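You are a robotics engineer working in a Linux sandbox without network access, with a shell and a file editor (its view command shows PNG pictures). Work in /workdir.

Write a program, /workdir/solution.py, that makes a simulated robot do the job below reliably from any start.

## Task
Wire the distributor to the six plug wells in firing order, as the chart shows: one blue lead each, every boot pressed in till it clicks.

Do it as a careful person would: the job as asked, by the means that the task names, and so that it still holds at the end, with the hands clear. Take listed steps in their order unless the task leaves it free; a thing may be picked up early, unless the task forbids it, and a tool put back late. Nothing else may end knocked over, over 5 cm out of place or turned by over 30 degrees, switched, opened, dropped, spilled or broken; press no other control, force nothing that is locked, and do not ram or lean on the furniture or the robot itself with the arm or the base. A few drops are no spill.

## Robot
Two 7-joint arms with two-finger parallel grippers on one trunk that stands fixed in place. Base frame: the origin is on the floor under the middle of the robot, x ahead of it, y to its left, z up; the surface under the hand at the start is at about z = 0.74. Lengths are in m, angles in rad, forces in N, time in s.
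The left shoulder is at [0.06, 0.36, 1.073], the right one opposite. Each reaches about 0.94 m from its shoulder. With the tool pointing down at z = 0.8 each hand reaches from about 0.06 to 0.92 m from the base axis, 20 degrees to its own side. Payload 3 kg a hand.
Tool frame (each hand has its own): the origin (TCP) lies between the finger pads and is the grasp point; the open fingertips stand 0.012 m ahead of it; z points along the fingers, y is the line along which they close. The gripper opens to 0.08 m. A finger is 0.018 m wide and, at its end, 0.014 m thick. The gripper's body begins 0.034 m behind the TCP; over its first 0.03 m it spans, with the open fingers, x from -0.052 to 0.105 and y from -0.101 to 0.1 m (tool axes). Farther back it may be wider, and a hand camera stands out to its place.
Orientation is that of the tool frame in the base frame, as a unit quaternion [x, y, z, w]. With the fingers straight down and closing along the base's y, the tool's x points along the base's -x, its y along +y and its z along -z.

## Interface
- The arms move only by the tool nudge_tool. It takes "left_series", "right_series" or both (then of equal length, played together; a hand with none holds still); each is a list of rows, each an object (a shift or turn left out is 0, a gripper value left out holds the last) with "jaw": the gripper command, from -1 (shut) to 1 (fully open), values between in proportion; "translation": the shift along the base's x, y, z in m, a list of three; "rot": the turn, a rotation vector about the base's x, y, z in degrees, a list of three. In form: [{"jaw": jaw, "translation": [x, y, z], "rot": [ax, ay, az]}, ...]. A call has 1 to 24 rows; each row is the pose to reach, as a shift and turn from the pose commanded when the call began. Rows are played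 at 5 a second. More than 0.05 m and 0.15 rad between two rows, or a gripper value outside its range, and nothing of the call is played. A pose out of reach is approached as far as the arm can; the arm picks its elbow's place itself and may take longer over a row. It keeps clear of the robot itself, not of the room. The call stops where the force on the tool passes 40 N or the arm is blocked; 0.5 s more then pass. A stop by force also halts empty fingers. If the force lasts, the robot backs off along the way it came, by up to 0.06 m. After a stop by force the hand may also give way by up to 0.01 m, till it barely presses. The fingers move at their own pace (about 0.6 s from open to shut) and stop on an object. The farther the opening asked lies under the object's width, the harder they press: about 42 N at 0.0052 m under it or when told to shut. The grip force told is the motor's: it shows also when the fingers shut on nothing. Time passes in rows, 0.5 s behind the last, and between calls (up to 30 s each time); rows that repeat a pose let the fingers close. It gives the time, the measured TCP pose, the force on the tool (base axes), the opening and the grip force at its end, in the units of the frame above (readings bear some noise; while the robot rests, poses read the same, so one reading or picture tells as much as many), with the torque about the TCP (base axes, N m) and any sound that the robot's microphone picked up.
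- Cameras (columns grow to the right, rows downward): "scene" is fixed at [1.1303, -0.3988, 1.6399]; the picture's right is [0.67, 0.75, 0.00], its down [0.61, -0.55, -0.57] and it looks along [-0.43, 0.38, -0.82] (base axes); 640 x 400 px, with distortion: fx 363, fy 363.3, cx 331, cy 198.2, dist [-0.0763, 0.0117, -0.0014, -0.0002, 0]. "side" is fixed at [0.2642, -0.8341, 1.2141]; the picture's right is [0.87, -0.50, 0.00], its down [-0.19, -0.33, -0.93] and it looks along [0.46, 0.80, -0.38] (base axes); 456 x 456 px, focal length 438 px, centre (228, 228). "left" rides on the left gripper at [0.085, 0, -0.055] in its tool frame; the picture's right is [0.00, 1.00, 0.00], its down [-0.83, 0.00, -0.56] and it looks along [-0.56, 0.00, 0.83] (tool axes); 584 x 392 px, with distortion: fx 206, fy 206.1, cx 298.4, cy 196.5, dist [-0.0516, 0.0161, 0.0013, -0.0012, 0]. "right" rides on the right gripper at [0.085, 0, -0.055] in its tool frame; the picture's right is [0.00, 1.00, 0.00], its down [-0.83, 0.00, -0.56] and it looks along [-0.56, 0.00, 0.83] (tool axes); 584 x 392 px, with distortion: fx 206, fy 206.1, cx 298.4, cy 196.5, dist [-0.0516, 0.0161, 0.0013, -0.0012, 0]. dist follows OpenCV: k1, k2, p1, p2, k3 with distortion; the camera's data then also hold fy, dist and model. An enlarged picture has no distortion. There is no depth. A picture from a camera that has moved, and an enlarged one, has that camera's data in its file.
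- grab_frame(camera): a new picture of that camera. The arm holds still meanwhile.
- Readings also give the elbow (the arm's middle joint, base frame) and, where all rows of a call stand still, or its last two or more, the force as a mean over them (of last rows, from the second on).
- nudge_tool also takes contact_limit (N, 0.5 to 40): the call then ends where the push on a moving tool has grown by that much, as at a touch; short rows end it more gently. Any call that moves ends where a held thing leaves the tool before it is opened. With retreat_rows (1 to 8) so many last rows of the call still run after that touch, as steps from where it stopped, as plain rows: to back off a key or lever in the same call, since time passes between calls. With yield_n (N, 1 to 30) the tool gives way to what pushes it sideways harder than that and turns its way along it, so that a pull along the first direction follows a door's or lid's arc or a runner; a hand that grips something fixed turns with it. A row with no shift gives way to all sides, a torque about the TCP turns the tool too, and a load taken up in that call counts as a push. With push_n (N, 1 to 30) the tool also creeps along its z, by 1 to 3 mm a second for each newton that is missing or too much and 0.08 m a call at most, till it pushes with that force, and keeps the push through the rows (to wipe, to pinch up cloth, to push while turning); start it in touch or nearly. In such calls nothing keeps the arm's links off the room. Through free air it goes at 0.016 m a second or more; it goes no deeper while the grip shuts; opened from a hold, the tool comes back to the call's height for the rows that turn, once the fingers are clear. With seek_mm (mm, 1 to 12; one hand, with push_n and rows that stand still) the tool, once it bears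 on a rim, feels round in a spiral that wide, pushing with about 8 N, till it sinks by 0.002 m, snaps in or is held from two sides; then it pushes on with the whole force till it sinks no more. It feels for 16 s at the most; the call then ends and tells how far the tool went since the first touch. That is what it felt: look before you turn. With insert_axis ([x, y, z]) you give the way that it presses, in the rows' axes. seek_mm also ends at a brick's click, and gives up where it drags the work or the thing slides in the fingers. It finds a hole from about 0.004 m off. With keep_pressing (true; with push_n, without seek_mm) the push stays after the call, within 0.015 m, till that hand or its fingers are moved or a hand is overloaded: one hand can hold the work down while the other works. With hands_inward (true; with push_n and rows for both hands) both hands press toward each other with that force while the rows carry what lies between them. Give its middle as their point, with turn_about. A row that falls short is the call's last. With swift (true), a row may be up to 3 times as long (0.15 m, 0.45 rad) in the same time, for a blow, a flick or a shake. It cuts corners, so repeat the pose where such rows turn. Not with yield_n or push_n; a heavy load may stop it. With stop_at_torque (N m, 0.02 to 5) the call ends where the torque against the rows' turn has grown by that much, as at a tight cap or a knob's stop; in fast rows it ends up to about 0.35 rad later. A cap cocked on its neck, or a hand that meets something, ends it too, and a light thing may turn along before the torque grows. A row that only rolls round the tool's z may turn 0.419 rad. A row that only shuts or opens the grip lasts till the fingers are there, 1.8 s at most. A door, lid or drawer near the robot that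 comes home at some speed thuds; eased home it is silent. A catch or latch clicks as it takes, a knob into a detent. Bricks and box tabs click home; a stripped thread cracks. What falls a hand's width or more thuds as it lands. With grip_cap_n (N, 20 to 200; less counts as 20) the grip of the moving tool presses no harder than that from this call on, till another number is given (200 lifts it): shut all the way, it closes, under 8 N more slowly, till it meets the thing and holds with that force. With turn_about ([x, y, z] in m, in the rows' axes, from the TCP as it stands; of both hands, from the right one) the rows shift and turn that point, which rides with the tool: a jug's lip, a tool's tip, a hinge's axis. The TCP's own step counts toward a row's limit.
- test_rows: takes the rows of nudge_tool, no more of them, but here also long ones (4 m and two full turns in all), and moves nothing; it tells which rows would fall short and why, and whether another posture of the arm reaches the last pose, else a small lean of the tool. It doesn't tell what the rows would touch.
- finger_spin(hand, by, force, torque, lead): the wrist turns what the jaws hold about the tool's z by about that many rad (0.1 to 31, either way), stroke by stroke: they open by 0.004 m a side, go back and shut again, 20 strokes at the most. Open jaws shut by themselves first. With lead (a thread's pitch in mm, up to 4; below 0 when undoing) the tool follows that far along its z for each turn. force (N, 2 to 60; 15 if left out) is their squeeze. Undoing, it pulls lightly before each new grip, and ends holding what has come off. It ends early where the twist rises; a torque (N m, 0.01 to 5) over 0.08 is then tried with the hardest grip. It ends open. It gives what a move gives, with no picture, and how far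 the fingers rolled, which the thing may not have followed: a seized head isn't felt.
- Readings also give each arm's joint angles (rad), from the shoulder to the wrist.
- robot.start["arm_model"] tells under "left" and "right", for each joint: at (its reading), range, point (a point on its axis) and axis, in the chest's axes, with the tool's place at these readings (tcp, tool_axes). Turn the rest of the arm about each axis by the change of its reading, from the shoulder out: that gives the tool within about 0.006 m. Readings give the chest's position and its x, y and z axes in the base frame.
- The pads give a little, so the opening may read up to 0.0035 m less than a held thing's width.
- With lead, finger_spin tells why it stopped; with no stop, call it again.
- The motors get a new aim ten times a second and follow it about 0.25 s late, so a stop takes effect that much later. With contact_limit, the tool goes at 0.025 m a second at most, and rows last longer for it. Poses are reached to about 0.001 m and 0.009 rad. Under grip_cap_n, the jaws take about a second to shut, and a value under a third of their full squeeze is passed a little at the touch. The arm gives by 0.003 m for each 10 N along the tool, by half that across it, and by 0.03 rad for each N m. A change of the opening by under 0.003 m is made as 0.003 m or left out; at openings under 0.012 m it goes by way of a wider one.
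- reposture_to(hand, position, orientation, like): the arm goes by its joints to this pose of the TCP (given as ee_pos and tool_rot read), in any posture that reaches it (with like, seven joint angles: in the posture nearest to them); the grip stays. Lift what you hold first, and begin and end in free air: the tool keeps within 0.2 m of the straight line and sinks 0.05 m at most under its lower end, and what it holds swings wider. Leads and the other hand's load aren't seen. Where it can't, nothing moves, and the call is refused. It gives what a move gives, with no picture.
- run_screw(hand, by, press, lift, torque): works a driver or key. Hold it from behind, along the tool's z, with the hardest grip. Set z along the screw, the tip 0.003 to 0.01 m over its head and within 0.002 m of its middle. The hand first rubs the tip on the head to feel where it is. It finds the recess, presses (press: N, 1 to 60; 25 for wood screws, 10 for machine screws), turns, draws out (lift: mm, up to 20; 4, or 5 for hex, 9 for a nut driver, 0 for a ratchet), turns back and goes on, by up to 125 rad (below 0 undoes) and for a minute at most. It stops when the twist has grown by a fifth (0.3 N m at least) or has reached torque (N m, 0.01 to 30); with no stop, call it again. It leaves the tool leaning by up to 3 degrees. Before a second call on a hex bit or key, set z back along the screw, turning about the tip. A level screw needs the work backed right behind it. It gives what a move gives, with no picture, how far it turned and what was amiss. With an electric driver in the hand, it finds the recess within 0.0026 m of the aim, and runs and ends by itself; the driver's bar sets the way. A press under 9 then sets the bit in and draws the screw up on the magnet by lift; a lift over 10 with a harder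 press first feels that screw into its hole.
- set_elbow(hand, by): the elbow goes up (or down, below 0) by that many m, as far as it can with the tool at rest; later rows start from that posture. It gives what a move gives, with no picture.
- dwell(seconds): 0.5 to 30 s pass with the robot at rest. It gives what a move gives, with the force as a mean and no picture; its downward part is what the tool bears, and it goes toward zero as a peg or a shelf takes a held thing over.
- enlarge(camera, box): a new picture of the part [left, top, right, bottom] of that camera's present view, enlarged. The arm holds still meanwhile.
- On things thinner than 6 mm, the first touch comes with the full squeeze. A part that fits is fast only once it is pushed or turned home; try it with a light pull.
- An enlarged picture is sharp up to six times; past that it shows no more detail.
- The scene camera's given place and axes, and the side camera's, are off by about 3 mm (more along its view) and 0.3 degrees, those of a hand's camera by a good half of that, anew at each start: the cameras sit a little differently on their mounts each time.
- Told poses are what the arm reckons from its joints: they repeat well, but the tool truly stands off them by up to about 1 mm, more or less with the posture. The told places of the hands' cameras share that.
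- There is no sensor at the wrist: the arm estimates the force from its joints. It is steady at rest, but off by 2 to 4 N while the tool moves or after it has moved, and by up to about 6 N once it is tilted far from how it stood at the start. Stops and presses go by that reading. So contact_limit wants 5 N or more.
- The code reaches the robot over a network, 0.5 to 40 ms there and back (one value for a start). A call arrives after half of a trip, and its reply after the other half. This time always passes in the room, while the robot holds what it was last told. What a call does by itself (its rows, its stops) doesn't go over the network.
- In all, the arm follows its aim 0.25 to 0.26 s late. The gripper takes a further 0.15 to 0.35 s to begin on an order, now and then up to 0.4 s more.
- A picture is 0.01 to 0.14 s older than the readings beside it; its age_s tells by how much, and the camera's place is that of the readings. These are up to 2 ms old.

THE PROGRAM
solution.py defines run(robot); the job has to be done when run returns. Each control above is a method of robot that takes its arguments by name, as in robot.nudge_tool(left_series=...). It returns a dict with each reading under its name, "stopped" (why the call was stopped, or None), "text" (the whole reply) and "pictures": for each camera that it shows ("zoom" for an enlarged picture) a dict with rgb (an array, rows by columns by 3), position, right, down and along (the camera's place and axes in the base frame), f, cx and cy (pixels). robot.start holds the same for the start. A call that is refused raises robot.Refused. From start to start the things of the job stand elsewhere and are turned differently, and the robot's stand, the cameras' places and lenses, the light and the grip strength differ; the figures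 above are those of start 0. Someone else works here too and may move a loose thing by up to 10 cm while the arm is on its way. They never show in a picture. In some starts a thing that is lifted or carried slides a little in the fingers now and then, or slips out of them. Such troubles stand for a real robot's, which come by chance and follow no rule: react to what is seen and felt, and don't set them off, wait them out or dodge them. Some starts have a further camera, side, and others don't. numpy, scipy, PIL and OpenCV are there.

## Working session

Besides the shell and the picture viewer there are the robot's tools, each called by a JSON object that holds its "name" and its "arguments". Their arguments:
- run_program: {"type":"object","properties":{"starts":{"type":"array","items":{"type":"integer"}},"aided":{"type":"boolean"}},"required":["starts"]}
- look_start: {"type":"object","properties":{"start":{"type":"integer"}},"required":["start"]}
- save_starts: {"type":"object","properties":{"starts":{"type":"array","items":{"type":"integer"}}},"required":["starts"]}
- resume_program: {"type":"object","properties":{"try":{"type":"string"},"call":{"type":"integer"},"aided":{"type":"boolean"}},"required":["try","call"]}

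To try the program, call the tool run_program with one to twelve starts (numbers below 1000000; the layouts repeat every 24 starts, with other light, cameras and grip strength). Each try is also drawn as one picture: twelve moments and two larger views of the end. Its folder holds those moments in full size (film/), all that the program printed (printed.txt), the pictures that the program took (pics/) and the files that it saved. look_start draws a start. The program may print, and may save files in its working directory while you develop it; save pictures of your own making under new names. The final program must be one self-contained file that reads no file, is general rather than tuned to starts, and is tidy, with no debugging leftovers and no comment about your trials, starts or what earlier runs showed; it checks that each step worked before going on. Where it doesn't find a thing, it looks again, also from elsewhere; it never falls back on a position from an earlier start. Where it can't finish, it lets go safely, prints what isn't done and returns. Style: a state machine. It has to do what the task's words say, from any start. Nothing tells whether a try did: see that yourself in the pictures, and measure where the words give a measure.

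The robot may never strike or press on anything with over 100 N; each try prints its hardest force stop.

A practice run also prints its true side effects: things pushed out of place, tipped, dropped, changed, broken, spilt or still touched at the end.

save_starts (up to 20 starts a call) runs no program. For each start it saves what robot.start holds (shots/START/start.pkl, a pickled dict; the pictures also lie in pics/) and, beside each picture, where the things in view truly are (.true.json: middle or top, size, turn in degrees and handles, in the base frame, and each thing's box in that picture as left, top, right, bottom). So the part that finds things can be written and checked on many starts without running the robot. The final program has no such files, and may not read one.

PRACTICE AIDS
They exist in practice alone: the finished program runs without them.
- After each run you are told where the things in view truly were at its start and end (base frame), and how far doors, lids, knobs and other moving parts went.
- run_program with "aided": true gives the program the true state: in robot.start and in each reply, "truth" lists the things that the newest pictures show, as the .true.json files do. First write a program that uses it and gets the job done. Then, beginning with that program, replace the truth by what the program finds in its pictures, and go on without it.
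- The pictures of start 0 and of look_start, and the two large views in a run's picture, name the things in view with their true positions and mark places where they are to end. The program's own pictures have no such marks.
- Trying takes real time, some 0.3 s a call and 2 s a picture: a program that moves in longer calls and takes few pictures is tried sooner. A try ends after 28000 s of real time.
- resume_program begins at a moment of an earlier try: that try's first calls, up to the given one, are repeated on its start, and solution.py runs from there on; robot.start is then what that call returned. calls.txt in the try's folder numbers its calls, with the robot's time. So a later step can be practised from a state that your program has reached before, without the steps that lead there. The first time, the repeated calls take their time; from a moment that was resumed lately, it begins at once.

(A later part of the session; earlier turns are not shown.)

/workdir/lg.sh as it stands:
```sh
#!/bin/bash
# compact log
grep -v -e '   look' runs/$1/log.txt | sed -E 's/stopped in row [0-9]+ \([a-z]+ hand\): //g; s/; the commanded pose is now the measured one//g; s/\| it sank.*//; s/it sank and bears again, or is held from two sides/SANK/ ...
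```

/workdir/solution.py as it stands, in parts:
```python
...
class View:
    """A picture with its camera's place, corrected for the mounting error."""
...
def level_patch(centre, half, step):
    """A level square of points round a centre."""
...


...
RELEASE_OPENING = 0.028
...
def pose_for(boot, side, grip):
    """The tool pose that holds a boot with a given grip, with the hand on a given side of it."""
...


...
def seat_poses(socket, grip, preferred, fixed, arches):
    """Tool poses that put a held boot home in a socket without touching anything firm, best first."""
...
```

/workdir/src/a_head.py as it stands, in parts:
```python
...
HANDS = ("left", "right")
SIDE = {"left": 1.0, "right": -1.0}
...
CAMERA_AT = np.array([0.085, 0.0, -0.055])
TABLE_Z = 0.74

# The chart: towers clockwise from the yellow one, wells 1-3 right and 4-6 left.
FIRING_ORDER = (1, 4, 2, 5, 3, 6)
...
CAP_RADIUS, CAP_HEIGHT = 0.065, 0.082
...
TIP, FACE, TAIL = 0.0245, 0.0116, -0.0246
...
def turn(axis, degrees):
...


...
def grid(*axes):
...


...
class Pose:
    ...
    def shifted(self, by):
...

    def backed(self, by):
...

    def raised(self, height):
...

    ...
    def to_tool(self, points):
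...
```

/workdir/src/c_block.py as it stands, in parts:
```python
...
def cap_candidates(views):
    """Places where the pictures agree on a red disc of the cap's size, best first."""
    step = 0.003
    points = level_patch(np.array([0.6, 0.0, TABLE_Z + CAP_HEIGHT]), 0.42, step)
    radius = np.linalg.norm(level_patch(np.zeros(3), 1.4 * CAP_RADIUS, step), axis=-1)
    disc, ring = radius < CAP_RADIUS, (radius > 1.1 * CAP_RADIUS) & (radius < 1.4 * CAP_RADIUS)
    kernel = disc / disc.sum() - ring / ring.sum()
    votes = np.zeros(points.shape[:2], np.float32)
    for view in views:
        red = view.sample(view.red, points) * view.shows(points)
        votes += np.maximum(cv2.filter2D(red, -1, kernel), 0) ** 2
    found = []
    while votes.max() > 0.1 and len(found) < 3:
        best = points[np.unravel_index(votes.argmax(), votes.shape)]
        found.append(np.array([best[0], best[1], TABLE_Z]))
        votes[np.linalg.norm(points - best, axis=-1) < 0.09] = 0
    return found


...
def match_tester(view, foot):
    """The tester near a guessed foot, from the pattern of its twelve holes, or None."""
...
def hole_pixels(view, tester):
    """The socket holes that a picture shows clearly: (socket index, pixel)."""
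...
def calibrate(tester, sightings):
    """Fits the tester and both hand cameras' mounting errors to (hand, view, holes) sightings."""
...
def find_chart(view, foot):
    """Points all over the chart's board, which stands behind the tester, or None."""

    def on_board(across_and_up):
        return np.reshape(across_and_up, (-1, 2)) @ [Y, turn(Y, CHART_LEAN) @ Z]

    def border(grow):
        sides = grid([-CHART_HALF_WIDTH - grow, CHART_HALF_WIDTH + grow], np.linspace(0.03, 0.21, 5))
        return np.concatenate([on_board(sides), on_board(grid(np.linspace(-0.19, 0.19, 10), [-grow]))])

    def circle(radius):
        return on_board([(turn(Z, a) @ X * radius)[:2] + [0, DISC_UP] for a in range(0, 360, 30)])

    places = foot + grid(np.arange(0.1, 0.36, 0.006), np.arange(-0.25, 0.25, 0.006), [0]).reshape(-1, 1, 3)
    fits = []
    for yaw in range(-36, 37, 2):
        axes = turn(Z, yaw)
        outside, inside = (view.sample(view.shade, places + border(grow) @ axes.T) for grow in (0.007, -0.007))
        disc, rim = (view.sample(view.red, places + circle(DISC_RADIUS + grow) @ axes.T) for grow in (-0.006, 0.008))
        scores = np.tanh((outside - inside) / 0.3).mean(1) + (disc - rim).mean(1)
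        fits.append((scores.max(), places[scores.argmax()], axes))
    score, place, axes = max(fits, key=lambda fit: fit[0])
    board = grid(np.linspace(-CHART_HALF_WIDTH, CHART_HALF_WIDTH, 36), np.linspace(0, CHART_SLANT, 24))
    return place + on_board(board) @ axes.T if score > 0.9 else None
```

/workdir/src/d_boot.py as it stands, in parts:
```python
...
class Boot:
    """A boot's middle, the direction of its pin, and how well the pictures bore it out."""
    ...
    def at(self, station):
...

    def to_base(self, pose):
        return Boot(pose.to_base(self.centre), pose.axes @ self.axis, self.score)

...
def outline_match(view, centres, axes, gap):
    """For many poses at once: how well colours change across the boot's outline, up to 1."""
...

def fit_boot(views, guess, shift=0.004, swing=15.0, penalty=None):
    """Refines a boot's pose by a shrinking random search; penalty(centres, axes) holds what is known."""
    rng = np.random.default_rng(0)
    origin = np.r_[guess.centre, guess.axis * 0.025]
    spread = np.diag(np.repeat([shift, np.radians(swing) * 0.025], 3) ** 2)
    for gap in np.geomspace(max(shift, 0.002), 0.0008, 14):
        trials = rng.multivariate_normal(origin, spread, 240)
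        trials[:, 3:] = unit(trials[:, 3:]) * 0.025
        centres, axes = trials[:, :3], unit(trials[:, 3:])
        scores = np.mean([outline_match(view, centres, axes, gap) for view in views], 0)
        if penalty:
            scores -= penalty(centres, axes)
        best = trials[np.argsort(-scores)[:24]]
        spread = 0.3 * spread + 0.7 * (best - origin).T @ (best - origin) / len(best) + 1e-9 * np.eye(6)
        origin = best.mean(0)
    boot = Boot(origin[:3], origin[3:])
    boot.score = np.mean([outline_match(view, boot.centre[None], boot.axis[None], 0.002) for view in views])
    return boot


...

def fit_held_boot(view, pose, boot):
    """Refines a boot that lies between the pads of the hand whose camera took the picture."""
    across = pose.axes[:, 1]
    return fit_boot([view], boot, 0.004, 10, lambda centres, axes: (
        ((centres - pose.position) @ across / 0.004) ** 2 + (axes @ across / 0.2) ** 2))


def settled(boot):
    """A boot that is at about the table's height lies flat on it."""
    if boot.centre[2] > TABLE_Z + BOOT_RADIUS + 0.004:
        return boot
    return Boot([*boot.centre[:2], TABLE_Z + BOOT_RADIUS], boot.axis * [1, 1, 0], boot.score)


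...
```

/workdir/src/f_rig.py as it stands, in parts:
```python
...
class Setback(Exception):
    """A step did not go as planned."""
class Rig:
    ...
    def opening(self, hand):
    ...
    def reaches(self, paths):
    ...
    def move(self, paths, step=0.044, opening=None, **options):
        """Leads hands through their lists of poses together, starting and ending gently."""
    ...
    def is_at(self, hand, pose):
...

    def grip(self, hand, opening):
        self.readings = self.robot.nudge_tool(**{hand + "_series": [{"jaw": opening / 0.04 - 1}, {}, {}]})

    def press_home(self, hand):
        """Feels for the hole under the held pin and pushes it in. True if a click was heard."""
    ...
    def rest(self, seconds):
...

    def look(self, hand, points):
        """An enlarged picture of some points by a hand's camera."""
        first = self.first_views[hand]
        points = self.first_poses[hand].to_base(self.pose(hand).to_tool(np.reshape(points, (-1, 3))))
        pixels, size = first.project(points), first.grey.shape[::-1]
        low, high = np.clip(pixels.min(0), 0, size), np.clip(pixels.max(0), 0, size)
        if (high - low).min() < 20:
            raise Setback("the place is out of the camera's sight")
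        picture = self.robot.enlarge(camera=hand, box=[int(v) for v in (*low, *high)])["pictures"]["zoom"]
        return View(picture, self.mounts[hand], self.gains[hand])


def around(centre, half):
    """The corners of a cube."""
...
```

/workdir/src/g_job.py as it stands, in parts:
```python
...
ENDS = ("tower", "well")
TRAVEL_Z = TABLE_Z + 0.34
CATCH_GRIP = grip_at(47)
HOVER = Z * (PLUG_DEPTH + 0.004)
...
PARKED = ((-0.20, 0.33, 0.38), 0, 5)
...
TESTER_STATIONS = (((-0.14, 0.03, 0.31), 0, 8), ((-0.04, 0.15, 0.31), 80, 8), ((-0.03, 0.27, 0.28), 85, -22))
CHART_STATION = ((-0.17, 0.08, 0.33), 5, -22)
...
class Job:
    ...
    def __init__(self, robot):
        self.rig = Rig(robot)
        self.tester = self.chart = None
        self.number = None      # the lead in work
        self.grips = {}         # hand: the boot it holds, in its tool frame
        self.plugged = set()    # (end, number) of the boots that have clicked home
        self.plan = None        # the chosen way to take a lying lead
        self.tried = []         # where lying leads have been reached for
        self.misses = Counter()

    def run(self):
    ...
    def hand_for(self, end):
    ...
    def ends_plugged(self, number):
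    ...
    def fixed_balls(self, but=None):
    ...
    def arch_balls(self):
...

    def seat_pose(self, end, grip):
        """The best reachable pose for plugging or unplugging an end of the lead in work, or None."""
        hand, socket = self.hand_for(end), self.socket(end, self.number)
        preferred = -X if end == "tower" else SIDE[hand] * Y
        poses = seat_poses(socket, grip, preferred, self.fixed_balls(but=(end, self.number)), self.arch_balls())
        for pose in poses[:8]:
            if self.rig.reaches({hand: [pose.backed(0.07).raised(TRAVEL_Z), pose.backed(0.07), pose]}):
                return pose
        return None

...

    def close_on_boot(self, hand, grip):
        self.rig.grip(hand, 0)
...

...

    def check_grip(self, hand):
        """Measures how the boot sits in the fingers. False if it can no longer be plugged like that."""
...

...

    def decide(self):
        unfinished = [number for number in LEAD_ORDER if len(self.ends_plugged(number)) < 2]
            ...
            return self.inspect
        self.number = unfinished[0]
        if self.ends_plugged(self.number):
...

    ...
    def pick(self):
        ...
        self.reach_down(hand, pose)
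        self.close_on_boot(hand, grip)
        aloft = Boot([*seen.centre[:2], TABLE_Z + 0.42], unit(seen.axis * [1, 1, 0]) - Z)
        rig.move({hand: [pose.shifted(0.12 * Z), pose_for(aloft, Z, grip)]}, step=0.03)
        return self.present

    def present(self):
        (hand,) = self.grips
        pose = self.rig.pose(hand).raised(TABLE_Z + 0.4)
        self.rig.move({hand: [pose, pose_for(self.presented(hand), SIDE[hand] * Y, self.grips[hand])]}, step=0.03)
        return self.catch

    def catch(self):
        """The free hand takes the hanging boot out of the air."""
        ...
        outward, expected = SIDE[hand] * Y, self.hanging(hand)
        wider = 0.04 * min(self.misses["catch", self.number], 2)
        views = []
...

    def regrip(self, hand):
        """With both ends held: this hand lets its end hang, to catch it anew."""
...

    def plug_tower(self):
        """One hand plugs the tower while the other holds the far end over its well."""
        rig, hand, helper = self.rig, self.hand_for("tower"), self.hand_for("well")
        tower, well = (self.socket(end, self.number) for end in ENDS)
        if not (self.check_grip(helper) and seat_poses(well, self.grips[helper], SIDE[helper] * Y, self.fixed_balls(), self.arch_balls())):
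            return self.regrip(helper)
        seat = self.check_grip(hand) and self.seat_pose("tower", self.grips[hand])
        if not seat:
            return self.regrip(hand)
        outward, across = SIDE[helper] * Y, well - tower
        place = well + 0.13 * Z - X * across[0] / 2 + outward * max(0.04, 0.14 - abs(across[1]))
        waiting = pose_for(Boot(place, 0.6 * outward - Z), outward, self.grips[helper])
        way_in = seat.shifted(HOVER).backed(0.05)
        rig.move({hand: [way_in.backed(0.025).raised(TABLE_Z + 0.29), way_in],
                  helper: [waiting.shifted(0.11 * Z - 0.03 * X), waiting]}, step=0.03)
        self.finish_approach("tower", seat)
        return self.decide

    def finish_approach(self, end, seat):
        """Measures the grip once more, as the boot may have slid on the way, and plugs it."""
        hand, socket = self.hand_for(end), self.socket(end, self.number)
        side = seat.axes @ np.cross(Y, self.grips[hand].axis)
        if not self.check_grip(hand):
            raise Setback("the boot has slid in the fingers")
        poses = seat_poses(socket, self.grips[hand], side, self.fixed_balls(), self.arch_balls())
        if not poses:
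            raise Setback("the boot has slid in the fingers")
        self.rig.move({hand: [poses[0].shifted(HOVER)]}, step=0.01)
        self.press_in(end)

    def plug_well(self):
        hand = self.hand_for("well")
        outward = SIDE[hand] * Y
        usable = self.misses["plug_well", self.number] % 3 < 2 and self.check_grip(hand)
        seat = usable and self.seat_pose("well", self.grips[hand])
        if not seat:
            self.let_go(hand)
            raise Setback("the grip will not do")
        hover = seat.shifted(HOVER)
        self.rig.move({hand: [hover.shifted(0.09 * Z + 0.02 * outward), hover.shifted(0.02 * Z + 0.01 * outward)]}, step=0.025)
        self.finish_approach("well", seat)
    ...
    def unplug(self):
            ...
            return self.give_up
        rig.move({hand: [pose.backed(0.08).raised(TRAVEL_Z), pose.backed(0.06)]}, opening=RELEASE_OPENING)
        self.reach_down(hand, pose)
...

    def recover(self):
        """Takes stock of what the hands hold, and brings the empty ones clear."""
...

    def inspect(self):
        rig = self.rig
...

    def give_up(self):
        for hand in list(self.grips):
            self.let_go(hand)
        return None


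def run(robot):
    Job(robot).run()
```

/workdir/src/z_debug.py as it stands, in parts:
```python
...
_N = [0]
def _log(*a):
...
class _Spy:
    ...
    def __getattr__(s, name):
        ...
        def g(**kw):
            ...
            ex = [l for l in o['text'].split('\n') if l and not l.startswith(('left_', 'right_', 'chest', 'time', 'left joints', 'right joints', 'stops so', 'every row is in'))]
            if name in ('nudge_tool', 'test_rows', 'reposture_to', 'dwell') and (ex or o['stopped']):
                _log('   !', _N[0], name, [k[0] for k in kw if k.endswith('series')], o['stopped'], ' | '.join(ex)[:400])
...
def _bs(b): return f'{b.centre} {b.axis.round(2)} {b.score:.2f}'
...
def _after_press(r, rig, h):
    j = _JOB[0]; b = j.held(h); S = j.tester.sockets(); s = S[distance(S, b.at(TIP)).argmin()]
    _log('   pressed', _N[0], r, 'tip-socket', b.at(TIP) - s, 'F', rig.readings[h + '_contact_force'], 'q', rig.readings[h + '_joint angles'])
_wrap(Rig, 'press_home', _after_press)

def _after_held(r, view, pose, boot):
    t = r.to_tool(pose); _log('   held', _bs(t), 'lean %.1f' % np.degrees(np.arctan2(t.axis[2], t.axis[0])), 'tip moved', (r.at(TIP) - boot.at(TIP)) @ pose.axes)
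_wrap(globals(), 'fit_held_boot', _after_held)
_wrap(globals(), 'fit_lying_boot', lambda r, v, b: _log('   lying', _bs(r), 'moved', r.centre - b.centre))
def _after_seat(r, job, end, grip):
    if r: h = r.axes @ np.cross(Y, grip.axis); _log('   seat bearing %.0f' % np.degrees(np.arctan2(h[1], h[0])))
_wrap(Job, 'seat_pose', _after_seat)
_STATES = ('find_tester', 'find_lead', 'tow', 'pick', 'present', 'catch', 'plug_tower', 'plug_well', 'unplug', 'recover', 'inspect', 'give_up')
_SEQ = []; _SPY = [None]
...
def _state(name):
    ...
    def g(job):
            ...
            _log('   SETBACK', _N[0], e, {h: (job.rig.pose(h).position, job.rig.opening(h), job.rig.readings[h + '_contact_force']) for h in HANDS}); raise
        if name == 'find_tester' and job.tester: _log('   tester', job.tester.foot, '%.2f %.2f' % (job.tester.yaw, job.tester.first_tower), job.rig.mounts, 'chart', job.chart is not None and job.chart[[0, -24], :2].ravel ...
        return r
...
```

```bash
cd /workdir && cp -r src src_v1 && python - <<'E'
p='src/d_boot.py'; s=open(p).read()
old=s[s.index("def fit_held_boot"):s.index("def settled")]
new='''def fit_held_boot(views, pose, boot):
    """Refines a boot that lies between the pads of a hand."""
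    across = pose.axes[:, 1]
    return fit_boot(views, boot, 0.004, 10, lambda centres, axes: (
        ((centres - pose.position) @ across / 0.004) ** 2 + (axes @ across / 0.2) ** 2))


'''
s=s.replace(old,new)
s=s.replace('''    boot.score = np.mean([outline_match(view, boot.centre[None], boot.axis[None], 0.002) for view in views])
    return boot
''','''    boot.score = agreement(views, boot, 0.002)
    return boot
''')
s=s.replace('''def fit_boot(views''','''def agreement(views, boot, gap):
    return np.mean([outline_match(view, boot.centre[None], boot.axis[None], gap) for view in views])


def fit_boot(views''')
open(p,'w').write(s)

p='src/f_rig.py'; s=open(p).read()
s=s.replace('''    def grip(self, hand, opening):''','''    def unwind(self, hand, pose):
        """Brings an arm that is stuck or wound up to a pose by its joints, in its first posture."""
        first = self.robot.start[hand + "_joint angles"]
        wound = np.abs(np.subtract(self.readings[hand + "_joint angles"], first))[[0, 2, 4]].max() > 1.3
        if wound or not self.is_at(hand, pose):
            self.readings = self.robot.reposture_to(hand=hand, position=list(pose.position), like=first,
                                                    orientation=list(Rotation.from_matrix(pose.axes).as_quat()))

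    def grip(self, hand, opening):''')
s=s.replace('''    def look(self, hand, points):''','''    def overview(self):
        """A whole picture from each camera."""
        return [View(self.robot.grab_frame(camera=name)["pictures"][name], gains=gains) for name, gains in self.gains.items()]

    def look(self, hand, points):''')
open(p,'w').write(s)

p='src/g_job.py'; s=open(p).read()
def swap(start,end,new):
    global s
    a=s.index(start); b=s.index(end,a); s=s[:a]+new+s[b:]
s=s.replace("        self.tester = self.chart = None\n","        self.tester = None\n        self.chart = []         # points on the chart's board\n")
swap("    def seat_pose(","    def close_on_boot",'''    def seats(self, end, grip):
        """The poses for plugging or unplugging an end of the lead in work, best first."""
        preferred = -X if end == "tower" else SIDE[self.hand_for(end)] * Y
        return seat_poses(self.socket(end, self.number), grip, preferred,
                          self.fixed_balls(but=(end, self.number)), self.arch_balls())[:8]

    def way_out(self, hand, pose):
        """From low over the table up and away from the other hand to the parking place."""
        inward = max(0.1 - SIDE[hand] * (pose.position - self.tester.foot)[1], 0)
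        return [pose.raised(TRAVEL_Z - 0.03).shifted(SIDE[hand] * inward * Y), self.station(hand, PARKED)]

    def missed(self, state):
        return self.misses[state.__name__, self.number]

    # ---- small steps

    def park(self, hand):
        try:
            self.rig.move({hand: self.way_out(hand, self.rig.pose(hand))})
        except Setback:
            if self.rig.pose(hand).position[2] < TABLE_Z + 0.25:
                raise
        self.rig.unwind(hand, self.station(hand, PARKED))

    def let_go(self, hand):
        self.grips.pop(hand, None)
        self.rig.grip(hand, max(RELEASE_OPENING, self.rig.opening(hand)))
        self.rig.move({hand: [self.rig.pose(hand).backed(0.07)]}, step=0.02)

''')
swap("    def check_grip(","    def decide",'''    def measure_grip(self, hand, cameras):
        """Measures how the boot sits in the fingers. False if they no longer hold it by its body."""
        if self.rig.opening(hand) < 0.003:
            raise Setback("the lead has left the fingers")
        pose, held = self.rig.pose(hand), self.held(hand)
        views = [self.rig.look(camera, around(held.centre, 0.033)) for camera in cameras]
        boot = fit_held_boot(views, pose, held)
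        if boot.score < 0.55 or self.rig.opening(hand) < 0.014:
            return False
        # One camera judges the boot's tilt poorly, so it counts only where the boot has clearly slid.
        if len(views) > 1 or agreement(views, boot, 0.0012) > agreement(views, held, 0.0012) + 0.17:
            self.grips[hand] = boot.to_tool(pose)
        return True

    def press_in(self, end, seat, tilt=0):
        """From near the socket: checks the grip, pushes the boot home, and lets go once it has clicked."""
        rig, hand, socket = self.rig, self.hand_for(end), self.socket(end, self.number)
        side = seat.axes @ np.cross(Y, self.grips[hand].axis)
        poses = self.measure_grip(hand, [hand]) and seat_poses(
            socket, self.grips[hand].tilted(tilt), side, self.fixed_balls(), self.arch_balls())
        if not poses:
            raise Setback("the boot has slid in the fingers")
        rig.move({hand: [poses[0].shifted(HOVER)]}, step=0.01)
        clicked = rig.press_home(hand) or rig.press_home(hand)
        if not clicked or self.held(hand).at(TIP)[2] > socket[2] - 0.006:
            rig.move({hand: [rig.pose(hand).shifted(0.025 * Z)]}, step=0.004)
            raise Setback("no click")
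        self.plugged.add((end, self.number))
        self.let_go(hand)
        self.park(hand)

    # ---- states

    def find_tester(self):
        rig, misses = self.rig, self.missed(self.find_tester)
        views = rig.first_views.values()
        if misses:
            rig.move({hand: [self.station(hand, PARKED, WORK_AREA + 0.1 * (misses % 3 - 1) * X)] for hand in HANDS})
            views = rig.overview()
        for foot in cap_candidates(views):
            rig.move({hand: [self.station(hand, PARKED, foot)] for hand in HANDS})
            sightings = []
            for hand in HANDS:
                if not len(self.chart):
                    rig.move({hand: [self.station(hand, CHART_STATION, foot)]})
                    self.chart = find_chart(rig.look(hand, foot + grid([0.1, 0.4], [-0.35, 0.35], [0, 0.25])), foot)
                for station in TESTER_STATIONS:
                    rig.move({hand: [self.station(hand, station, foot)]})
                    sightings.append((hand, rig.look(hand, foot + grid([-0.09, 0.09], [-0.15, 0.15], [0.09]))))
                rig.move({hand: [self.station(hand, PARKED, foot)]})
            tester = next(filter(None, (match_tester(view, foot) for _, view in sightings)), None)
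            if tester:
                self.tester, rig.mounts = calibrate(tester, [(h, view, hole_pixels(view, tester)) for h, view in sightings])
                return self.decide
        raise Setback("the distributor was not found")

''')
s=s.replace('''        wider = 0.04 * min(self.misses["catch", self.number], 2)''','''        wider = 0.04 * (self.missed(self.catch) % 3)''')
s=s.replace('''        self.close_on_boot(hand, grip)
        aloft''','''        self.close_on_boot(hand, grip)
        self.tried.clear()
        aloft''')
swap("    def plug_tower(","        rig.move({hand: [pose.backed(0.08).raised(TRAVEL_Z), pose.backed(0.06)]}, opening=RELEASE_OPENING)",'''    def plug_tower(self):
        """One hand plugs the tower while the other holds the far end over its well."""
        rig, hand, helper = self.rig, self.hand_for("tower"), self.hand_for("well")
        tower, well = (self.socket(end, self.number) for end in ENDS)
        outward, middle = SIDE[helper] * Y, self.tester.foot + np.array([-0.1, 0, 0.33])

        # Held corner to corner, each boot shows its side to the other hand's camera.
        goals = {hand: pose_for(Boot(middle, -Z), -X, self.grips[hand]),
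                 helper: pose_for(Boot(middle + 0.08 * X + 0.16 * outward, -Z), outward, self.grips[helper])}
        rig.move({h: [rig.pose(h).raised(TABLE_Z + 0.26), goals[h]] for h in HANDS}, step=0.03)
        for end in ENDS:
            holder = self.hand_for(end)
            if not (self.measure_grip(holder, HANDS) and self.seats(end, self.grips[holder])):
                return self.regrip(holder)
        if self.missed(self.plug_tower) % 3 == 2:
            return self.regrip(hand)

        across = well - tower
        for seat, spread in product(self.seats("tower", self.grips[hand]), (0, 0.025)):
            place = well + 0.13 * Z - X * across[0] / 2 + outward * (spread + max(0.04, 0.15 - abs(across[1])))
            waiting = pose_for(Boot(place, 0.3 * outward - Z), outward, self.grips[helper])
            way_in = seat.shifted(HOVER).backed(0.05)
            paths = {hand: [way_in.backed(0.025).raised(TABLE_Z + 0.26), way_in],
                     helper: [waiting.shifted(0.07 * Z), waiting]}
            onward = [seat, seat.backed(0.07), *self.way_out(hand, seat.backed(0.07))]
            if rig.reaches({hand: paths[hand] + onward, helper: paths[helper] + [waiting] * len(onward)}):
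                rig.move(paths, step=0.03)
                self.press_in("tower", seat)
                return self.decide
        return self.regrip(hand)

    def reachable_seat(self, end, grip):
        hand = self.hand_for(end)
        return next((seat for seat in self.seats(end, grip)
                     if self.rig.reaches({hand: [seat.backed(0.07).shifted(0.05 * Z), seat]})), None)

    def plug_well(self):
        hand, tilt = self.hand_for("well"), (0, 4, -4, None)[self.missed(self.plug_well) % 4]
        seat = tilt is not None and self.measure_grip(hand, [hand]) and self.reachable_seat("well", self.grips[hand])
        if not seat:
            self.let_go(hand)
            raise Setback("the grip will not do")
        over, outward = seat.shifted(HOVER + 0.02 * Z), SIDE[hand] * Y
        self.rig.move({hand: [over.shifted(0.07 * Z + 0.02 * outward), over.shifted(0.01 * outward)]}, step=0.025)
        self.press_in("well", seat, tilt)
        return self.decide

    def unplug(self):
        """Takes a lead whose other end has got loose back out, to begin it anew."""
        rig, (end,) = self.rig, self.ends_plugged(self.number)
        hand, pose = self.hand_for(end), self.reachable_seat(end, CATCH_GRIP)
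        if not pose:
            return self.give_up
''')
swap("    def recover(","    def inspect",'''    def put_down(self):
        """Lays a lead that hangs from one hand on the table beside the tester."""
        (hand,) = self.grips
        place = self.tester.foot + np.array([-0.13, SIDE[hand] * 0.31, 0.02])
        high, low = (pose_for(boot, Z, self.grips[hand]) for boot in
                     (Boot(place + np.array([0.05, 0, 0.3]), -X - 0.5 * Z), Boot(place, -X)))
        self.rig.move({hand: [self.rig.pose(hand).raised(TABLE_Z + 0.38), high, low.shifted(0.03 * Z)]}, step=0.025)
        self.rig.move({hand: [low]}, step=0.005, contact_limit=8)
        self.let_go(hand)
        self.park(hand)
        return self.decide

    def recover(self):
        """Takes stock of what the hands hold, and brings the empty ones clear."""
        if not self.tester:
            return self.find_tester
        self.rig.rest(0.8)
        self.grips = {hand: grip for hand, grip in self.grips.items() if self.rig.opening(hand) > 0.003}
        for hand in HANDS:
            if hand not in self.grips and not self.rig.is_at(hand, self.station(hand, PARKED)):
                self.let_go(hand)
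                self.park(hand)
        return self.decide

''')
swap("    def give_up(","def run(robot)",'''    def give_up(self):
        """Lets go of whatever is held, as gently as can be."""
        for hand in list(self.grips):
            if len(self.grips) == 1 and not self.ends_plugged(self.number):
                self.put_down()
            else:
                self.let_go(hand)
                self.park(hand)
        return None


''')
open(p,'w').write(s)

p='src/d_boot.py'; s=open(p).read()
s=s.replace('''    def to_base(self, pose):
        return Boot(''','''    def tilted(self, degrees):
        """Of a boot in the tool frame: turned between the pads about its tip."""
        axis = turn(Y, degrees) @ self.axis
        return Boot(self.at(TIP) - TIP * axis, axis)

    def to_base(self, pose):
        return Boot(''')
open(p,'w').write(s)
p='src/c_block.py'; s=open(p).read()
s=s.replace("which stands behind the tester, or None.","which stands behind the tester; none if it is not seen.").replace("@ axes.T if score > 0.9 else None","@ axes.T if score > 0.9 else []")
s=s.replace("level_patch(np.array([0.6, 0.0, TABLE_Z + CAP_HEIGHT]), 0.42, step)","level_patch(WORK_AREA + Z * CAP_HEIGHT, 0.42, step)")
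open(p,'w').write(s)
p='src/a_head.py'; s=open(p).read()
s=s.replace("TABLE_Z = 0.74\n","TABLE_Z = 0.74\nWORK_AREA = np.array([0.6, 0.0, TABLE_Z])  # the middle of what the arms reach on the table\n")
open(p,'w').write(s)

p='src/z_debug.py'; s=open(p).read()
s=s.replace("def _after_held(r, view, pose, boot):\n    t = r.to_tool(pose); _log('   held', _bs(t),","def _after_held(r, views, pose, boot):\n    t = r.to_tool(pose); _log('   held', len(views), 'gain %.2f' % (agreement(views, r, 0.0012) - agreement(views, boot, 0.0012)), _bs(t),")
a=s.index("def _after_seat"); b=s.index("_STATES =")
s=s[:a]+s[b:]
s=s.replace("    _log('   pressed', _N[0], r,","    hh = rig.pose(h).axes @ np.cross(Y, j.grips[h].axis)\n    _log('   pressed', _N[0], r, 'bearing %.0f' % np.degrees(np.arctan2(hh[1], hh[0])),")
s=s.replace("job.chart is not None and","len(job.chart) and").replace("'unplug', 'recover'","'unplug', 'put_down', 'recover'")
s=s.replace("if name in ('nudge_tool', 'test_rows', 'reposture_to', 'dwell') and (ex or o['stopped']):","if name == 'reposture_to' or name in ('nudge_tool', 'test_rows', 'dwell') and (ex or o['stopped']):")
open(p,'w').write(s)
E
sed -i 's/        self.number = unfinished\[0\]/        self.number = unfinished[0]/' src/g_job.py
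python - <<'E'
p='/workdir/src/g_job.py'; s=open(p).read()
s=s.replace('''        (hand,) = self.grips
        pose = self.rig.pose(hand).raised(TABLE_Z + 0.4)
''','''        (hand,) = self.grips
        if self.missed(self.catch) >= 3:
            del self.misses["catch", self.number]
            return self.put_down
        pose = self.rig.pose(hand).raised(TABLE_Z + 0.4)
''')
s=s.replace("0.04 * (self.missed(self.catch) % 3)","0.04 * self.missed(self.catch)")
open(p,'w').write(s)
E
./build.sh; python -m pyflakes solution.py 2>/dev/null | head
```

```text
1198 solution.py
```

{"name": "run_program", "arguments": {"starts": [0,14]}}

```text
start 0: the program ran to its end; ended at 445 s after 287 calls; force stops 0; side effects: none; picture: runs/015_start0/film.png
truly, at the start (base frame, m): ignition lead middle [0.716, -0.222, 0.745]; lead boot middle [0.566, -0.231, 0.749], turned -84.0 degrees; lead boot middle [0.865, -0.201, 0.749], turned -84.0 degrees; ignition lead middle [0.717, -0.282, 0.745]; lead boot middle [0.566, -0.28, 0.749], turned -88.0 degrees; lead boot middle [0.867, -0.271, 0.749], turned -88.0 degrees; ignition lead middle [0.767, -0.36, 0.745]; lead boot middle [0.616, -0.367, 0.749], turned -85.0 degrees; lead boot middle [0.916, -0.34, 0.749], turned -85.0 degrees; ignition lead middle [0.717, 0.216, 0.745]; lead boot middle [0.566, 0.212, 0.749], turned -91.0 degrees; lead boot middle [0.867, 0.208, 0.749], turned -91.0 degrees; ignition lead middle [0.709, 0.265, 0.745]; lead boot middle [0.559, 0.249, 0.749], turned -86.0 degrees; lead boot middle [0.86, 0.269, 0.749], turned -86.0 degrees; ignition lead middle [0.724, 0.327, 0.745]
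truly, at the end (base frame, m): ignition lead middle [0.689, -0.068, 0.924]; lead boot middle [0.67, -0.139, 0.842], turned -7.0 degrees; lead boot middle [0.69, 0.003, 0.854], turned 61.0 degrees; ignition lead middle [0.763, -0.068, 0.923]; lead boot middle [0.731, -0.138, 0.842], turned -2.0 degrees; lead boot middle [0.77, 0.002, 0.854], turned 50.0 degrees; ignition lead middle [0.768, -0.1, 0.929]; lead boot middle [0.79, -0.139, 0.842], turned 1.0 degrees; lead boot middle [0.73, -0.066, 0.854], turned 57.0 degrees; ignition lead middle [0.751, 0.026, 0.919]; lead boot middle [0.79, 0.098, 0.842], turned -176.0 degrees; lead boot middle [0.691, -0.042, 0.854], turned 121.0 degrees; ignition lead middle [0.705, 0.066, 0.929]; lead boot middle [0.67, 0.099, 0.842], turned 180.0 degrees; lead boot middle [0.729, 0.026, 0.854], turned 126.0 degrees; ignition lead middle [0.761, 0.028, 0.92]
All six leads are plugged in.
plugged 12 states 38 real 907

start 14: the program ran to its end; ended at 461 s after 285 calls; force stops 0; side effects: none; picture: runs/015_start14/film.png
truly, at the start (base frame, m): ignition lead middle [0.505, -0.304, 0.745]; lead boot middle [0.354, -0.3, 0.749], turned -89.0 degrees; lead boot middle [0.655, -0.296, 0.749], turned -89.0 degrees; ignition lead middle [0.544, -0.344, 0.745]; lead boot middle [0.394, -0.335, 0.749], turned -91.0 degrees; lead boot middle [0.695, -0.34, 0.749], turned -91.0 degrees; ignition lead middle [0.581, -0.433, 0.745]; lead boot middle [0.431, -0.45, 0.749], turned -81.0 degrees; lead boot middle [0.728, -0.405, 0.749], turned -81.0 degrees; ignition lead middle [0.512, 0.141, 0.745]; lead boot middle [0.361, 0.138, 0.749], turned -91.0 degrees; lead boot middle [0.662, 0.132, 0.749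], turned -91.0 degrees; ignition lead middle [0.475, 0.188, 0.745]; lead boot middle [0.325, 0.186, 0.749], turned -91.0 degrees; lead boot middle [0.626, 0.179, 0.749], turned -91.0 degrees; ignition lead middle [0.604, 0.295, 0.745]
truly, at the end (base frame, m): ignition lead middle [0.568, -0.15, 0.929]; lead boot middle [0.59, -0.189, 0.842], turned 1.0 degrees; lead boot middle [0.53, -0.116, 0.854], turned 54.0 degrees; ignition lead middle [0.488, -0.118, 0.924]; lead boot middle [0.47, -0.189, 0.842], turned -1.0 degrees; lead boot middle [0.49, -0.048, 0.854], turned 56.0 degrees; ignition lead middle [0.564, -0.118, 0.922]; lead boot middle [0.531, -0.188, 0.842], turned -2.0 degrees; lead boot middle [0.57, -0.047, 0.854], turned 54.0 degrees; ignition lead middle [0.55, -0.023, 0.919]; lead boot middle [0.59, 0.048, 0.842], turned 180.0 degrees; lead boot middle [0.491, -0.092, 0.854], turned 125.0 degrees; ignition lead middle [0.506, 0.016, 0.929]; lead boot middle [0.47, 0.048, 0.842], turned -180.0 degrees; lead boot middle [0.53, -0.024, 0.854], turned 124.0 degrees; ignition lead middle [0.562, -0.022, 0.92]
All six leads are plugged in.
plugged 12 states 38 real 952
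```

View /workdir/runs/015_start0/film.png

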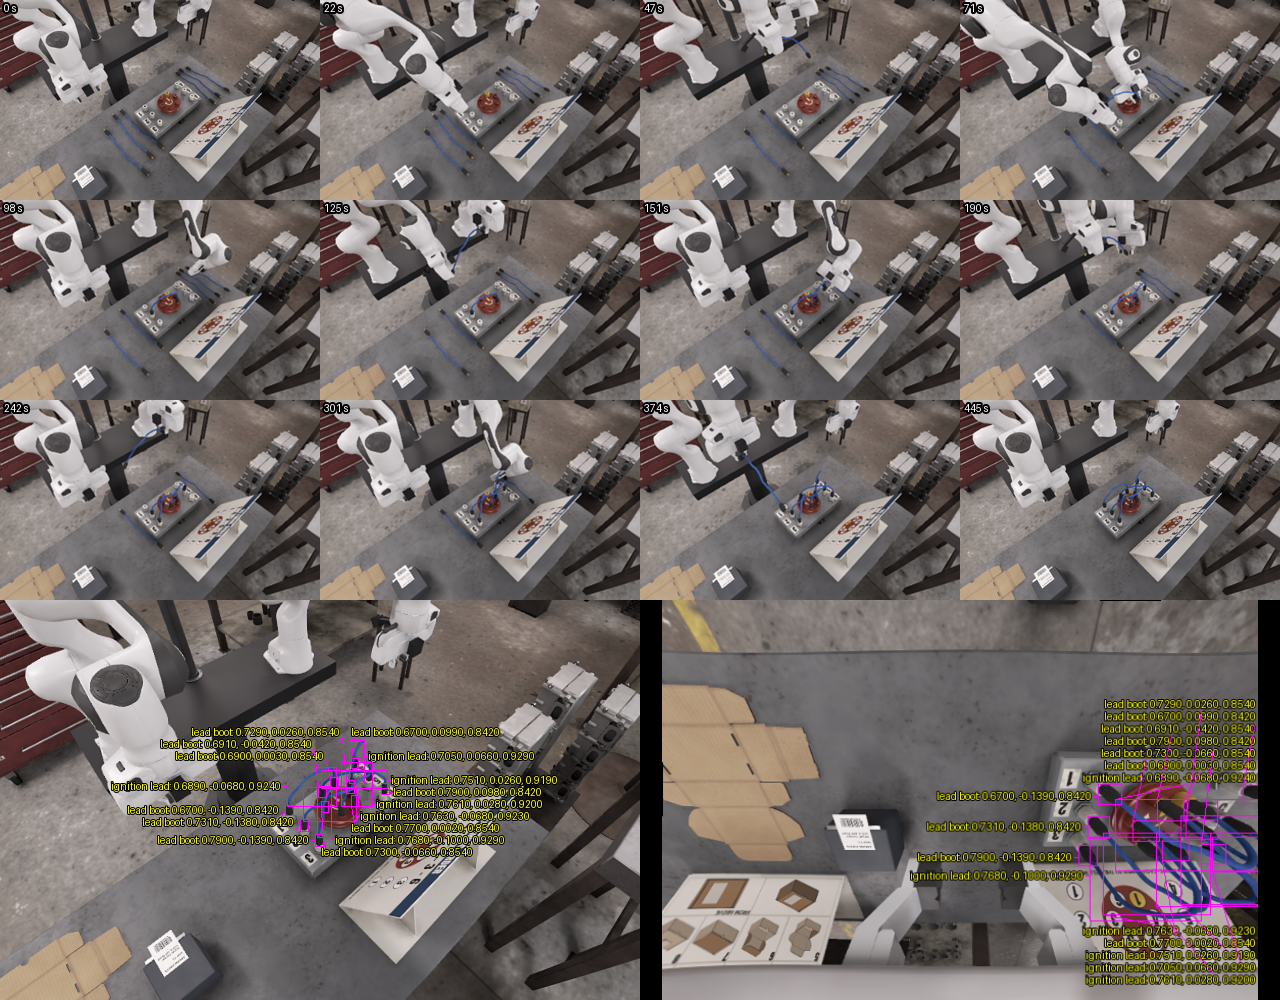

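```bash
cd /workdir && cp solution.py sol_015.py; ./lg.sh 015_start0 200 | grep -v -e '   boot' -e '   grip' -e lying -e '== present' -e '== catch' -e '== find_lead' -e '== pick' -e plan; ./lg.sh 015_start14 200 | grep -e '!' -e pressed -e SETB -e 'held 1' | grep -v SANK
```

```text
== find_tester lead None call 0 t 0
   tester [ 0.7309 -0.0212  0.7404] -0.07 149.91 {'left': ([ 0.0004,  0.0017,  0.0018,  0.0002, -0.001 , -0.0007]), 'right': ([-0.0016,  0.0006, -0.0015,  0.0006, -0.0024,  0.0014])} chart [ 0.919  -0
== plug_tower lead 2 call 38 t 59
   held 2 gain 0.29 [ 0.0003 -0.0004  0.0085] [ 0.68 -0.01  0.73] 0.83 lean 47.1 tip moved [ 0.001  -0.0007 -0.001 ]
   held 2 gain 0.20 [ 0.0001 -0.0006  0.0107] [ 0.78 -0.01  0.63] 0.86 lean 39.1 tip moved [ 0.0014 -0.0008 -0.0005]
   held 1 gain 0.18 [ 0.0006 -0.0012  0.0085] [0.71 0.02 0.7 ] 0.95 lean 44.6 tip moved [ 0.001   0.     -0.0007]
   ! 48 ['l'] SANK went: [-0.0012, 0.0005, -0.0116] | heard: snap 
   pressed 48 True bearing 180 tip-socket [-0.0016  0.0004 -0.0132] F [2.6, 1.1, -2.8] q [0.709, 0.874, -0.354, 1.529, -1.077, 0.133, 1.602]
== plug_well lead 2 call 51 t 77
   held 1 gain 0.12 [ 0.0018 -0.0004  0.0084] [ 0.8  -0.01  0.6 ] 0.82 lean 36.9 tip moved [ 0.0024  0.0001 -0.0031]
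   held 1 gain 0.05 [ 0.0009 -0.0005  0.0095] [ 0.78 -0.01  0.63] 0.86 lean 39.0 tip moved [ 0.0009  0.0001 -0.0013]
   ! 57 ['r'] SANK went: [-0.0003, 0.0006, -0.0118] | heard: snap 
   pressed 57 True bearing -90 tip-socket [-0.0001  0.001  -0.013 ] F [2.9, -4.3, 1.8] q [-0.209, 0.838, 0.435, 1.618, 0.824, 0.855, -2.089]
== plug_tower lead 5 call 81 t 125
   held 2 gain 0.28 [-0.0012 -0.0005  0.0087] [ 0.69 -0.01  0.72] 0.90 lean 46.1 tip moved [-0.0002 -0.0007 -0.0011]
   held 2 gain 0.57 [-0.0011  0.001   0.0118] [0.77 0.   0.64] 0.93 lean 39.9 tip moved [-0.      0.001   0.0008]
   held 1 gain 0.05 [-0.0004 -0.0008  0.0081] [ 0.68 -0.01  0.73] 0.86 lean 46.8 tip moved [ 0.0006 -0.0003 -0.0004]
   ! 91 ['r'] SANK went: [-0.0003, 0.001, -0.0107] | heard: snap 
   pressed 91 True bearing 179 tip-socket [ 0.0002  0.0001 -0.0125] F [-0.4, 0.0, 1.3] q [0.651, 0.827, -0.33, 1.59, -1.171, 0.152, 1.639]
== plug_well lead 5 call 94 t 143
   held 1 gain 0.06 [-0.0002  0.0005  0.0114] [0.76 0.01 0.65] 0.88 lean 40.5 tip moved [ 0.0007 -0.0004 -0.0002]
   held 1 gain 0.09 [0.0001 0.0003 0.0112] [0.76 0.   0.65] 0.90 lean 40.4 tip moved [ 0.0011 -0.0006 -0.0005]
   ! 100 ['l'] SANK went: [0.0002, 0.0003, -0.0089] | heard: snap 
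   pressed 100 True bearing 90 tip-socket [ 0.0003  0.0003 -0.0123] F [-1.8, 1.8, -1.7] q [0.063, 0.805, 0.18, 1.578, 1.035, 0.908, -2.121]
== plug_tower lead 3 call 124 t 191
   held 2 gain 0.28 [ 0.     -0.0004  0.0082] [0.71 0.   0.7 ] 0.84 lean 44.7 tip moved [ 0.0014 -0.0004 -0.002 ]
   held 2 gain 0.25 [ 0.0004 -0.0004  0.0108] [ 0.78 -0.01  0.63] 0.86 lean 38.9 tip moved [ 0.0018 -0.0008 -0.0005]
   held 1 gain 0.14 [-0.0003 -0.0009  0.0087] [0.73 0.02 0.68] 0.89 lean 42.8 tip moved [ 0.0003  0.0001 -0.0001]
   ! 134 ['l'] SANK went: [-0.0006, 0.0009, -0.0117] | heard: snap 
   pressed 134 True bearing 180 tip-socket [-0.0006  0.0007 -0.0132] F [0.2, 2.1, -1.6] q [1.037, 0.946, -0.593, 1.574, -0.574, 0.133, 1.36]
== plug_well lead 3 call 137 t 208
   held 1 gain 0.15 [ 0.0014 -0.0007  0.0089] [ 0.8 -0.   0.6] 0.84 lean 37.0 tip moved [ 0.0015  0.0001 -0.0025]
   held 1 gain 0.10 [ 0.0008 -0.0003  0.0095] [ 0.76 -0.02  0.65] 0.83 lean 40.3 tip moved [ 0.     -0.     -0.0008]
   ! 143 ['r'] SANK went: [-0.0006, 0.0007, -0.0119] | heard: snap 
   pressed 143 True bearing -90 tip-socket [-0.0005  0.0006 -0.0135] F [2.5, -4.0, 1.7] q [0.005, 0.979, 0.164, 1.274, 0.93, 1.054, -2.026]
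== plug_tower lead 4 call 167 t 257
   held 2 gain 0.33 [-0.0009 -0.0008  0.0086] [ 0.7  -0.02  0.72] 0.89 lean 45.7 tip moved [ 0.0002 -0.0012 -0.0013]
   held 2 gain 0.50 [-0.0016  0.0001  0.0128] [ 0.77 -0.01  0.64] 0.94 lean 40.1 tip moved [-0.0006 -0.0002  0.0019]
   held 1 gain 0.02 [ 0.     -0.0009  0.008 ] [ 0.73 -0.01  0.69] 0.81 lean 43.4 tip moved [ 0.0016  0.     -0.0013]
   ! 177 ['r'] SANK went: [-0.0015, 0.0003, -0.0118] | heard: snap 
   pressed 177 True bearing -180 tip-socket [-0.     -0.0002 -0.0123] F [0.5, -3.4, 2.1] q [0.988, 0.885, -0.595, 1.667, -0.757, 0.058, 1.484]
== plug_well lead 4 call 180 t 274
   held 1 gain 0.09 [-0.0005  0.0004  0.0122] [ 0.77 -0.    0.64] 0.92 lean 39.9 tip moved [ 0.0012  0.0006 -0.0007]
   held 1 gain 0.03 [0.     0.0003 0.0116] [ 0.78 -0.    0.63] 0.96 lean 38.9 tip moved [ 0.002   0.0003 -0.0016]
   ! 186 ['l'] SANK went: [-0.0013, 0.0003, -0.0119] | heard: snap 
   pressed 186 True bearing 89 tip-socket [-0.0007 -0.0002 -0.0124] F [-2.0, 4.1, 1.0] q [0.501, 0.677, -0.319, 1.817, 1.403, 1.065, -2.332]
== plug_tower lead 6 call 210 t 323
   held 2 gain 0.29 [-0.0015 -0.0008  0.0095] [ 0.69 -0.02  0.72] 0.90 lean 46.5 tip moved [-0.0007 -0.0013 -0.0002]
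   held 2 gain 0.55 [-0.001   0.0005  0.0129] [ 0.76 -0.    0.65] 0.94 lean 40.3 tip moved [0.0008 0.0005 0.0012]
   held 1 gain 0.02 [-0.0004 -0.0008  0.0086] [ 0.71 -0.03  0.71] 0.87 lean 44.9 tip moved [ 0.0016 -0.0001 -0.0014]
   ! 220 ['r'] SANK went: [-0.0004, 0.0, -0.0093] | heard: snap 
   pressed 220 True bearing -180 tip-socket [-0.0002 -0.0002 -0.0128] F [0.3, -1.0, 1.5] q [1.183, 0.838, -0.789, 2.012, -0.346, -0.176, 1.138]
   ! 224 reposture_to [] None 
== plug_well lead 6 call 224 t 344
   held 1 gain 0.07 [-0.0011  0.0007  0.0126] [0.75 0.01 0.66] 0.87 lean 41.6 tip moved [-0.0005  0.0005  0.0002]
   held 1 gain 0.03 [0.     0.0003 0.0121] [0.77 0.02 0.63] 0.96 lean 39.3 tip moved [ 0.0013  0.0002 -0.0011]
   ! 230 ['l'] SANK went: [0.0, 0.0001, -0.0093] | heard: snap 
   pressed 230 True bearing 89 tip-socket [-0.0003  0.0002 -0.013 ] F [-1.0, 0.3, -0.3] q [0.358, 1.005, -0.286, 1.236, 1.29, 1.178, -2.079]
== plug_tower lead 1 call 254 t 392
   held 2 gain 0.39 [ 0.0007 -0.0007  0.0082] [ 0.68 -0.01  0.73] 0.83 lean 47.1 tip moved [ 0.0013 -0.0009 -0.0013]
   held 2 gain 0.21 [-0.0005 -0.0003  0.0117] [ 0.78 -0.    0.63] 0.86 lean 39.0 tip moved [ 0.0016 -0.0004 -0.0004]
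   held 1 gain 0.08 [ 0.0005 -0.0007  0.0087] [0.68 0.01 0.74] 0.93 lean 47.3 tip moved [-0.0002  0.0005  0.0006]
   ! 264 ['l'] SANK went: [-0.0009, 0.0002, -0.0117] | heard: snap 
   pressed 264 True bearing -180 tip-socket [-0.0005  0.0006 -0.0136] F [-1.0, 3.2, -0.9] q [1.398, 1.038, -0.836, 1.822, 0.97, 0.063, 0.086]
   ! 268 reposture_to [] None 
== plug_well lead 1 call 268 t 413
   held 1 gain 0.10 [ 0.0009 -0.0005  0.0098] [ 0.79 -0.    0.61] 0.83 lean 37.5 tip moved [ 0.0018 -0.0002 -0.0024]
   held 1 gain 0.14 [ 0.001  -0.0006  0.0095] [ 0.79 -0.    0.62] 0.85 lean 38.0 tip moved [ 0.0018 -0.0002 -0.0026]
   ! 274 ['r'] SANK went: [0.0003, -0.0004, -0.0088] | heard: snap 
   pressed 274 True bearing -89 tip-socket [-0.0004  0.0009 -0.0132] F [4.5, -0.5, 0.0] q [-0.026, 0.653, 0.202, 1.85, 1.112, 0.911, -2.286]
== inspect lead 1 call 277 t 428
   held 1 gain 0.10 [-0.0003 -0.0008  0.0077] [0.7  0.01 0.71] 0.88 lean 45.6 tip moved [ 0.0011  0.0005 -0.0008]
   pressed 48 True bearing -179 tip-socket [-0.0001 -0.0004 -0.0131] F [-1.9, -0.7, -1.7] q [-1.457, -0.895, 2.238, 2.143, 0.422, -0.019, 0.721]
   held 1 gain 0.02 [ 0.0017 -0.0008  0.0092] [ 0.83 -0.    0.55] 0.86 lean 33.4 tip moved [ 0.0014 -0.0003 -0.0011]
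   held 1 gain 0.02 [ 0.0013 -0.0008  0.0092] [0.82 0.01 0.57] 0.83 lean 34.8 tip moved [ 0.0007 -0.0001 -0.0007]
   pressed 57 True bearing -89 tip-socket [-0.0012  0.0002 -0.0128] F [-2.9, 2.6, -0.5] q [0.194, 0.37, -0.122, 2.33, 1.372, 1.061, -2.621]
   held 1 gain 0.14 [-0.0022 -0.0001  0.0108] [ 0.65 -0.    0.76] 0.88 lean 49.6 tip moved [ 0.0007 -0.0003  0.0004]
   pressed 91 True bearing 180 tip-socket [-0.0001 -0.0002 -0.0123] F [3.3, 1.4, 3.3] q [-1.22, -1.206, 1.986, 2.241, 1.902, 0.311, -0.565]
   held 1 gain 0.18 [0.0008 0.0002 0.0102] [ 0.77 -0.    0.64] 0.86 lean 39.4 tip moved [ 0.0016  0.0005 -0.0023]
   held 1 gain 0.00 [0.0008 0.0003 0.0105] [0.76 0.   0.65] 0.91 lean 40.7 tip moved [-0.0004  0.0002  0.0007]
   pressed 100 True bearing 88 tip-socket [ 0.0004  0.0018 -0.0127] F [-1.0, 1.0, -1.9] q [0.047, 0.438, 0.384, 2.234, 1.405, 0.675, -2.461]
   held 1 gain 0.04 [-0.0008 -0.0006  0.011 ] [0.72 0.02 0.69] 0.86 lean 43.8 tip moved [ 0.0016  0.0005 -0.001 ]
   pressed 134 True bearing -180 tip-socket [-0.0001  0.     -0.0133] F [-0.2, 0.9, 1.3] q [-1.208, -1.119, 2.105, 2.019, 0.801, 0.176, 0.614]
   held 1 gain 0.04 [ 0.0021 -0.0005  0.0108] [ 0.87 -0.01  0.5 ] 0.88 lean 29.8 tip moved [-0.002   0.0001  0.0027]
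   held 1 gain 0.07 [ 0.0022 -0.0009  0.0101] [0.87 0.01 0.49] 0.78 lean 29.5 tip moved [-0.0019  0.0001  0.0019]
   pressed 143 True bearing -89 tip-socket [-0.0012 -0.0003 -0.013 ] F [-0.9, 2.3, -2.5] q [-0.178, 0.545, 0.202, 2.114, 1.278, 1.114, -2.574]
   held 1 gain 0.22 [-0.0007 -0.0005  0.009 ] [ 0.69 -0.02  0.73] 0.85 lean 46.7 tip moved [ 0.001  -0.0007  0.0003]
   pressed 177 True bearing 180 tip-socket [-0.0006 -0.0003 -0.0134] F [1.9, -0.2, 1.3] q [-1.077, -1.255, 1.993, 2.227, 1.836, 0.281, -0.312]
   held 1 gain 0.10 [0.0013 0.0002 0.0089] [0.83 0.01 0.56] 0.83 lean 33.8 tip moved [ 0.0025  0.0002 -0.0034]
   held 1 gain 0.07 [0.0006 0.0004 0.0096] [0.81 0.   0.58] 0.88 lean 35.5 tip moved [ 0.0014  0.0003 -0.0021]
   pressed 186 True bearing 88 tip-socket [ 0.0002 -0.0021 -0.0128] F [-0.5, 0.5, -0.8] q [0.093, 0.342, 0.372, 2.395, 1.611, 0.723, -2.635]
   held 1 gain 0.15 [-0.0013 -0.0005  0.0097] [ 0.72 -0.04  0.69] 0.87 lean 43.6 tip moved [ 0.0023 -0.0005 -0.0012]
   pressed 220 True bearing 179 tip-socket [-0.0001  0.0003 -0.0125] F [3.2, 0.5, 1.2] q [-0.908, -1.318, 1.953, 2.447, 2.136, 0.374, -0.517]
   held 1 gain 0.09 [0.0018 0.0006 0.0107] [ 0.86 -0.02  0.5 ] 0.78 lean 30.3 tip moved [-0.0014 -0.      0.0009]
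   held 1 gain 0.18 [0.0021 0.0005 0.0101] [ 0.86 -0.    0.51] 0.91 lean 30.5 tip moved [-0.0011  0.0001  0.0003]
   pressed 229 True bearing 90 tip-socket [ 0.0007 -0.0011 -0.0122] F [-1.6, -2.4, -1.1] q [0.117, 0.567, 0.22, 2.046, 1.471, 0.895, -2.506]
   held 1 gain 0.04 [ 0.0001 -0.0005  0.0087] [0.71 0.02 0.71] 0.90 lean 44.9 tip moved [ 0.0012  0.0002 -0.0006]
   pressed 263 True bearing -180 tip-socket [-0.0005  0.0001 -0.0127] F [-1.8, 0.9, 1.1] q [-1.166, -0.913, 2.143, 2.344, 0.487, -0.082, 0.833]
   held 1 gain 0.07 [ 0.0012 -0.0006  0.0116] [ 0.89 -0.    0.46] 0.84 lean 27.4 tip moved [-0.0016 -0.0001  0.0027]
   held 1 gain 0.04 [ 0.0009 -0.0006  0.0114] [0.88 0.01 0.47] 0.85 lean 28.2 tip moved [-0.002   0.0002  0.0028]
   pressed 272 True bearing -90 tip-socket [-0.0015  0.0006 -0.0125] F [-2.8, 1.2, -1.0] q [-0.175, 0.344, 0.182, 2.484, 1.403, 1.141, -2.78]
```

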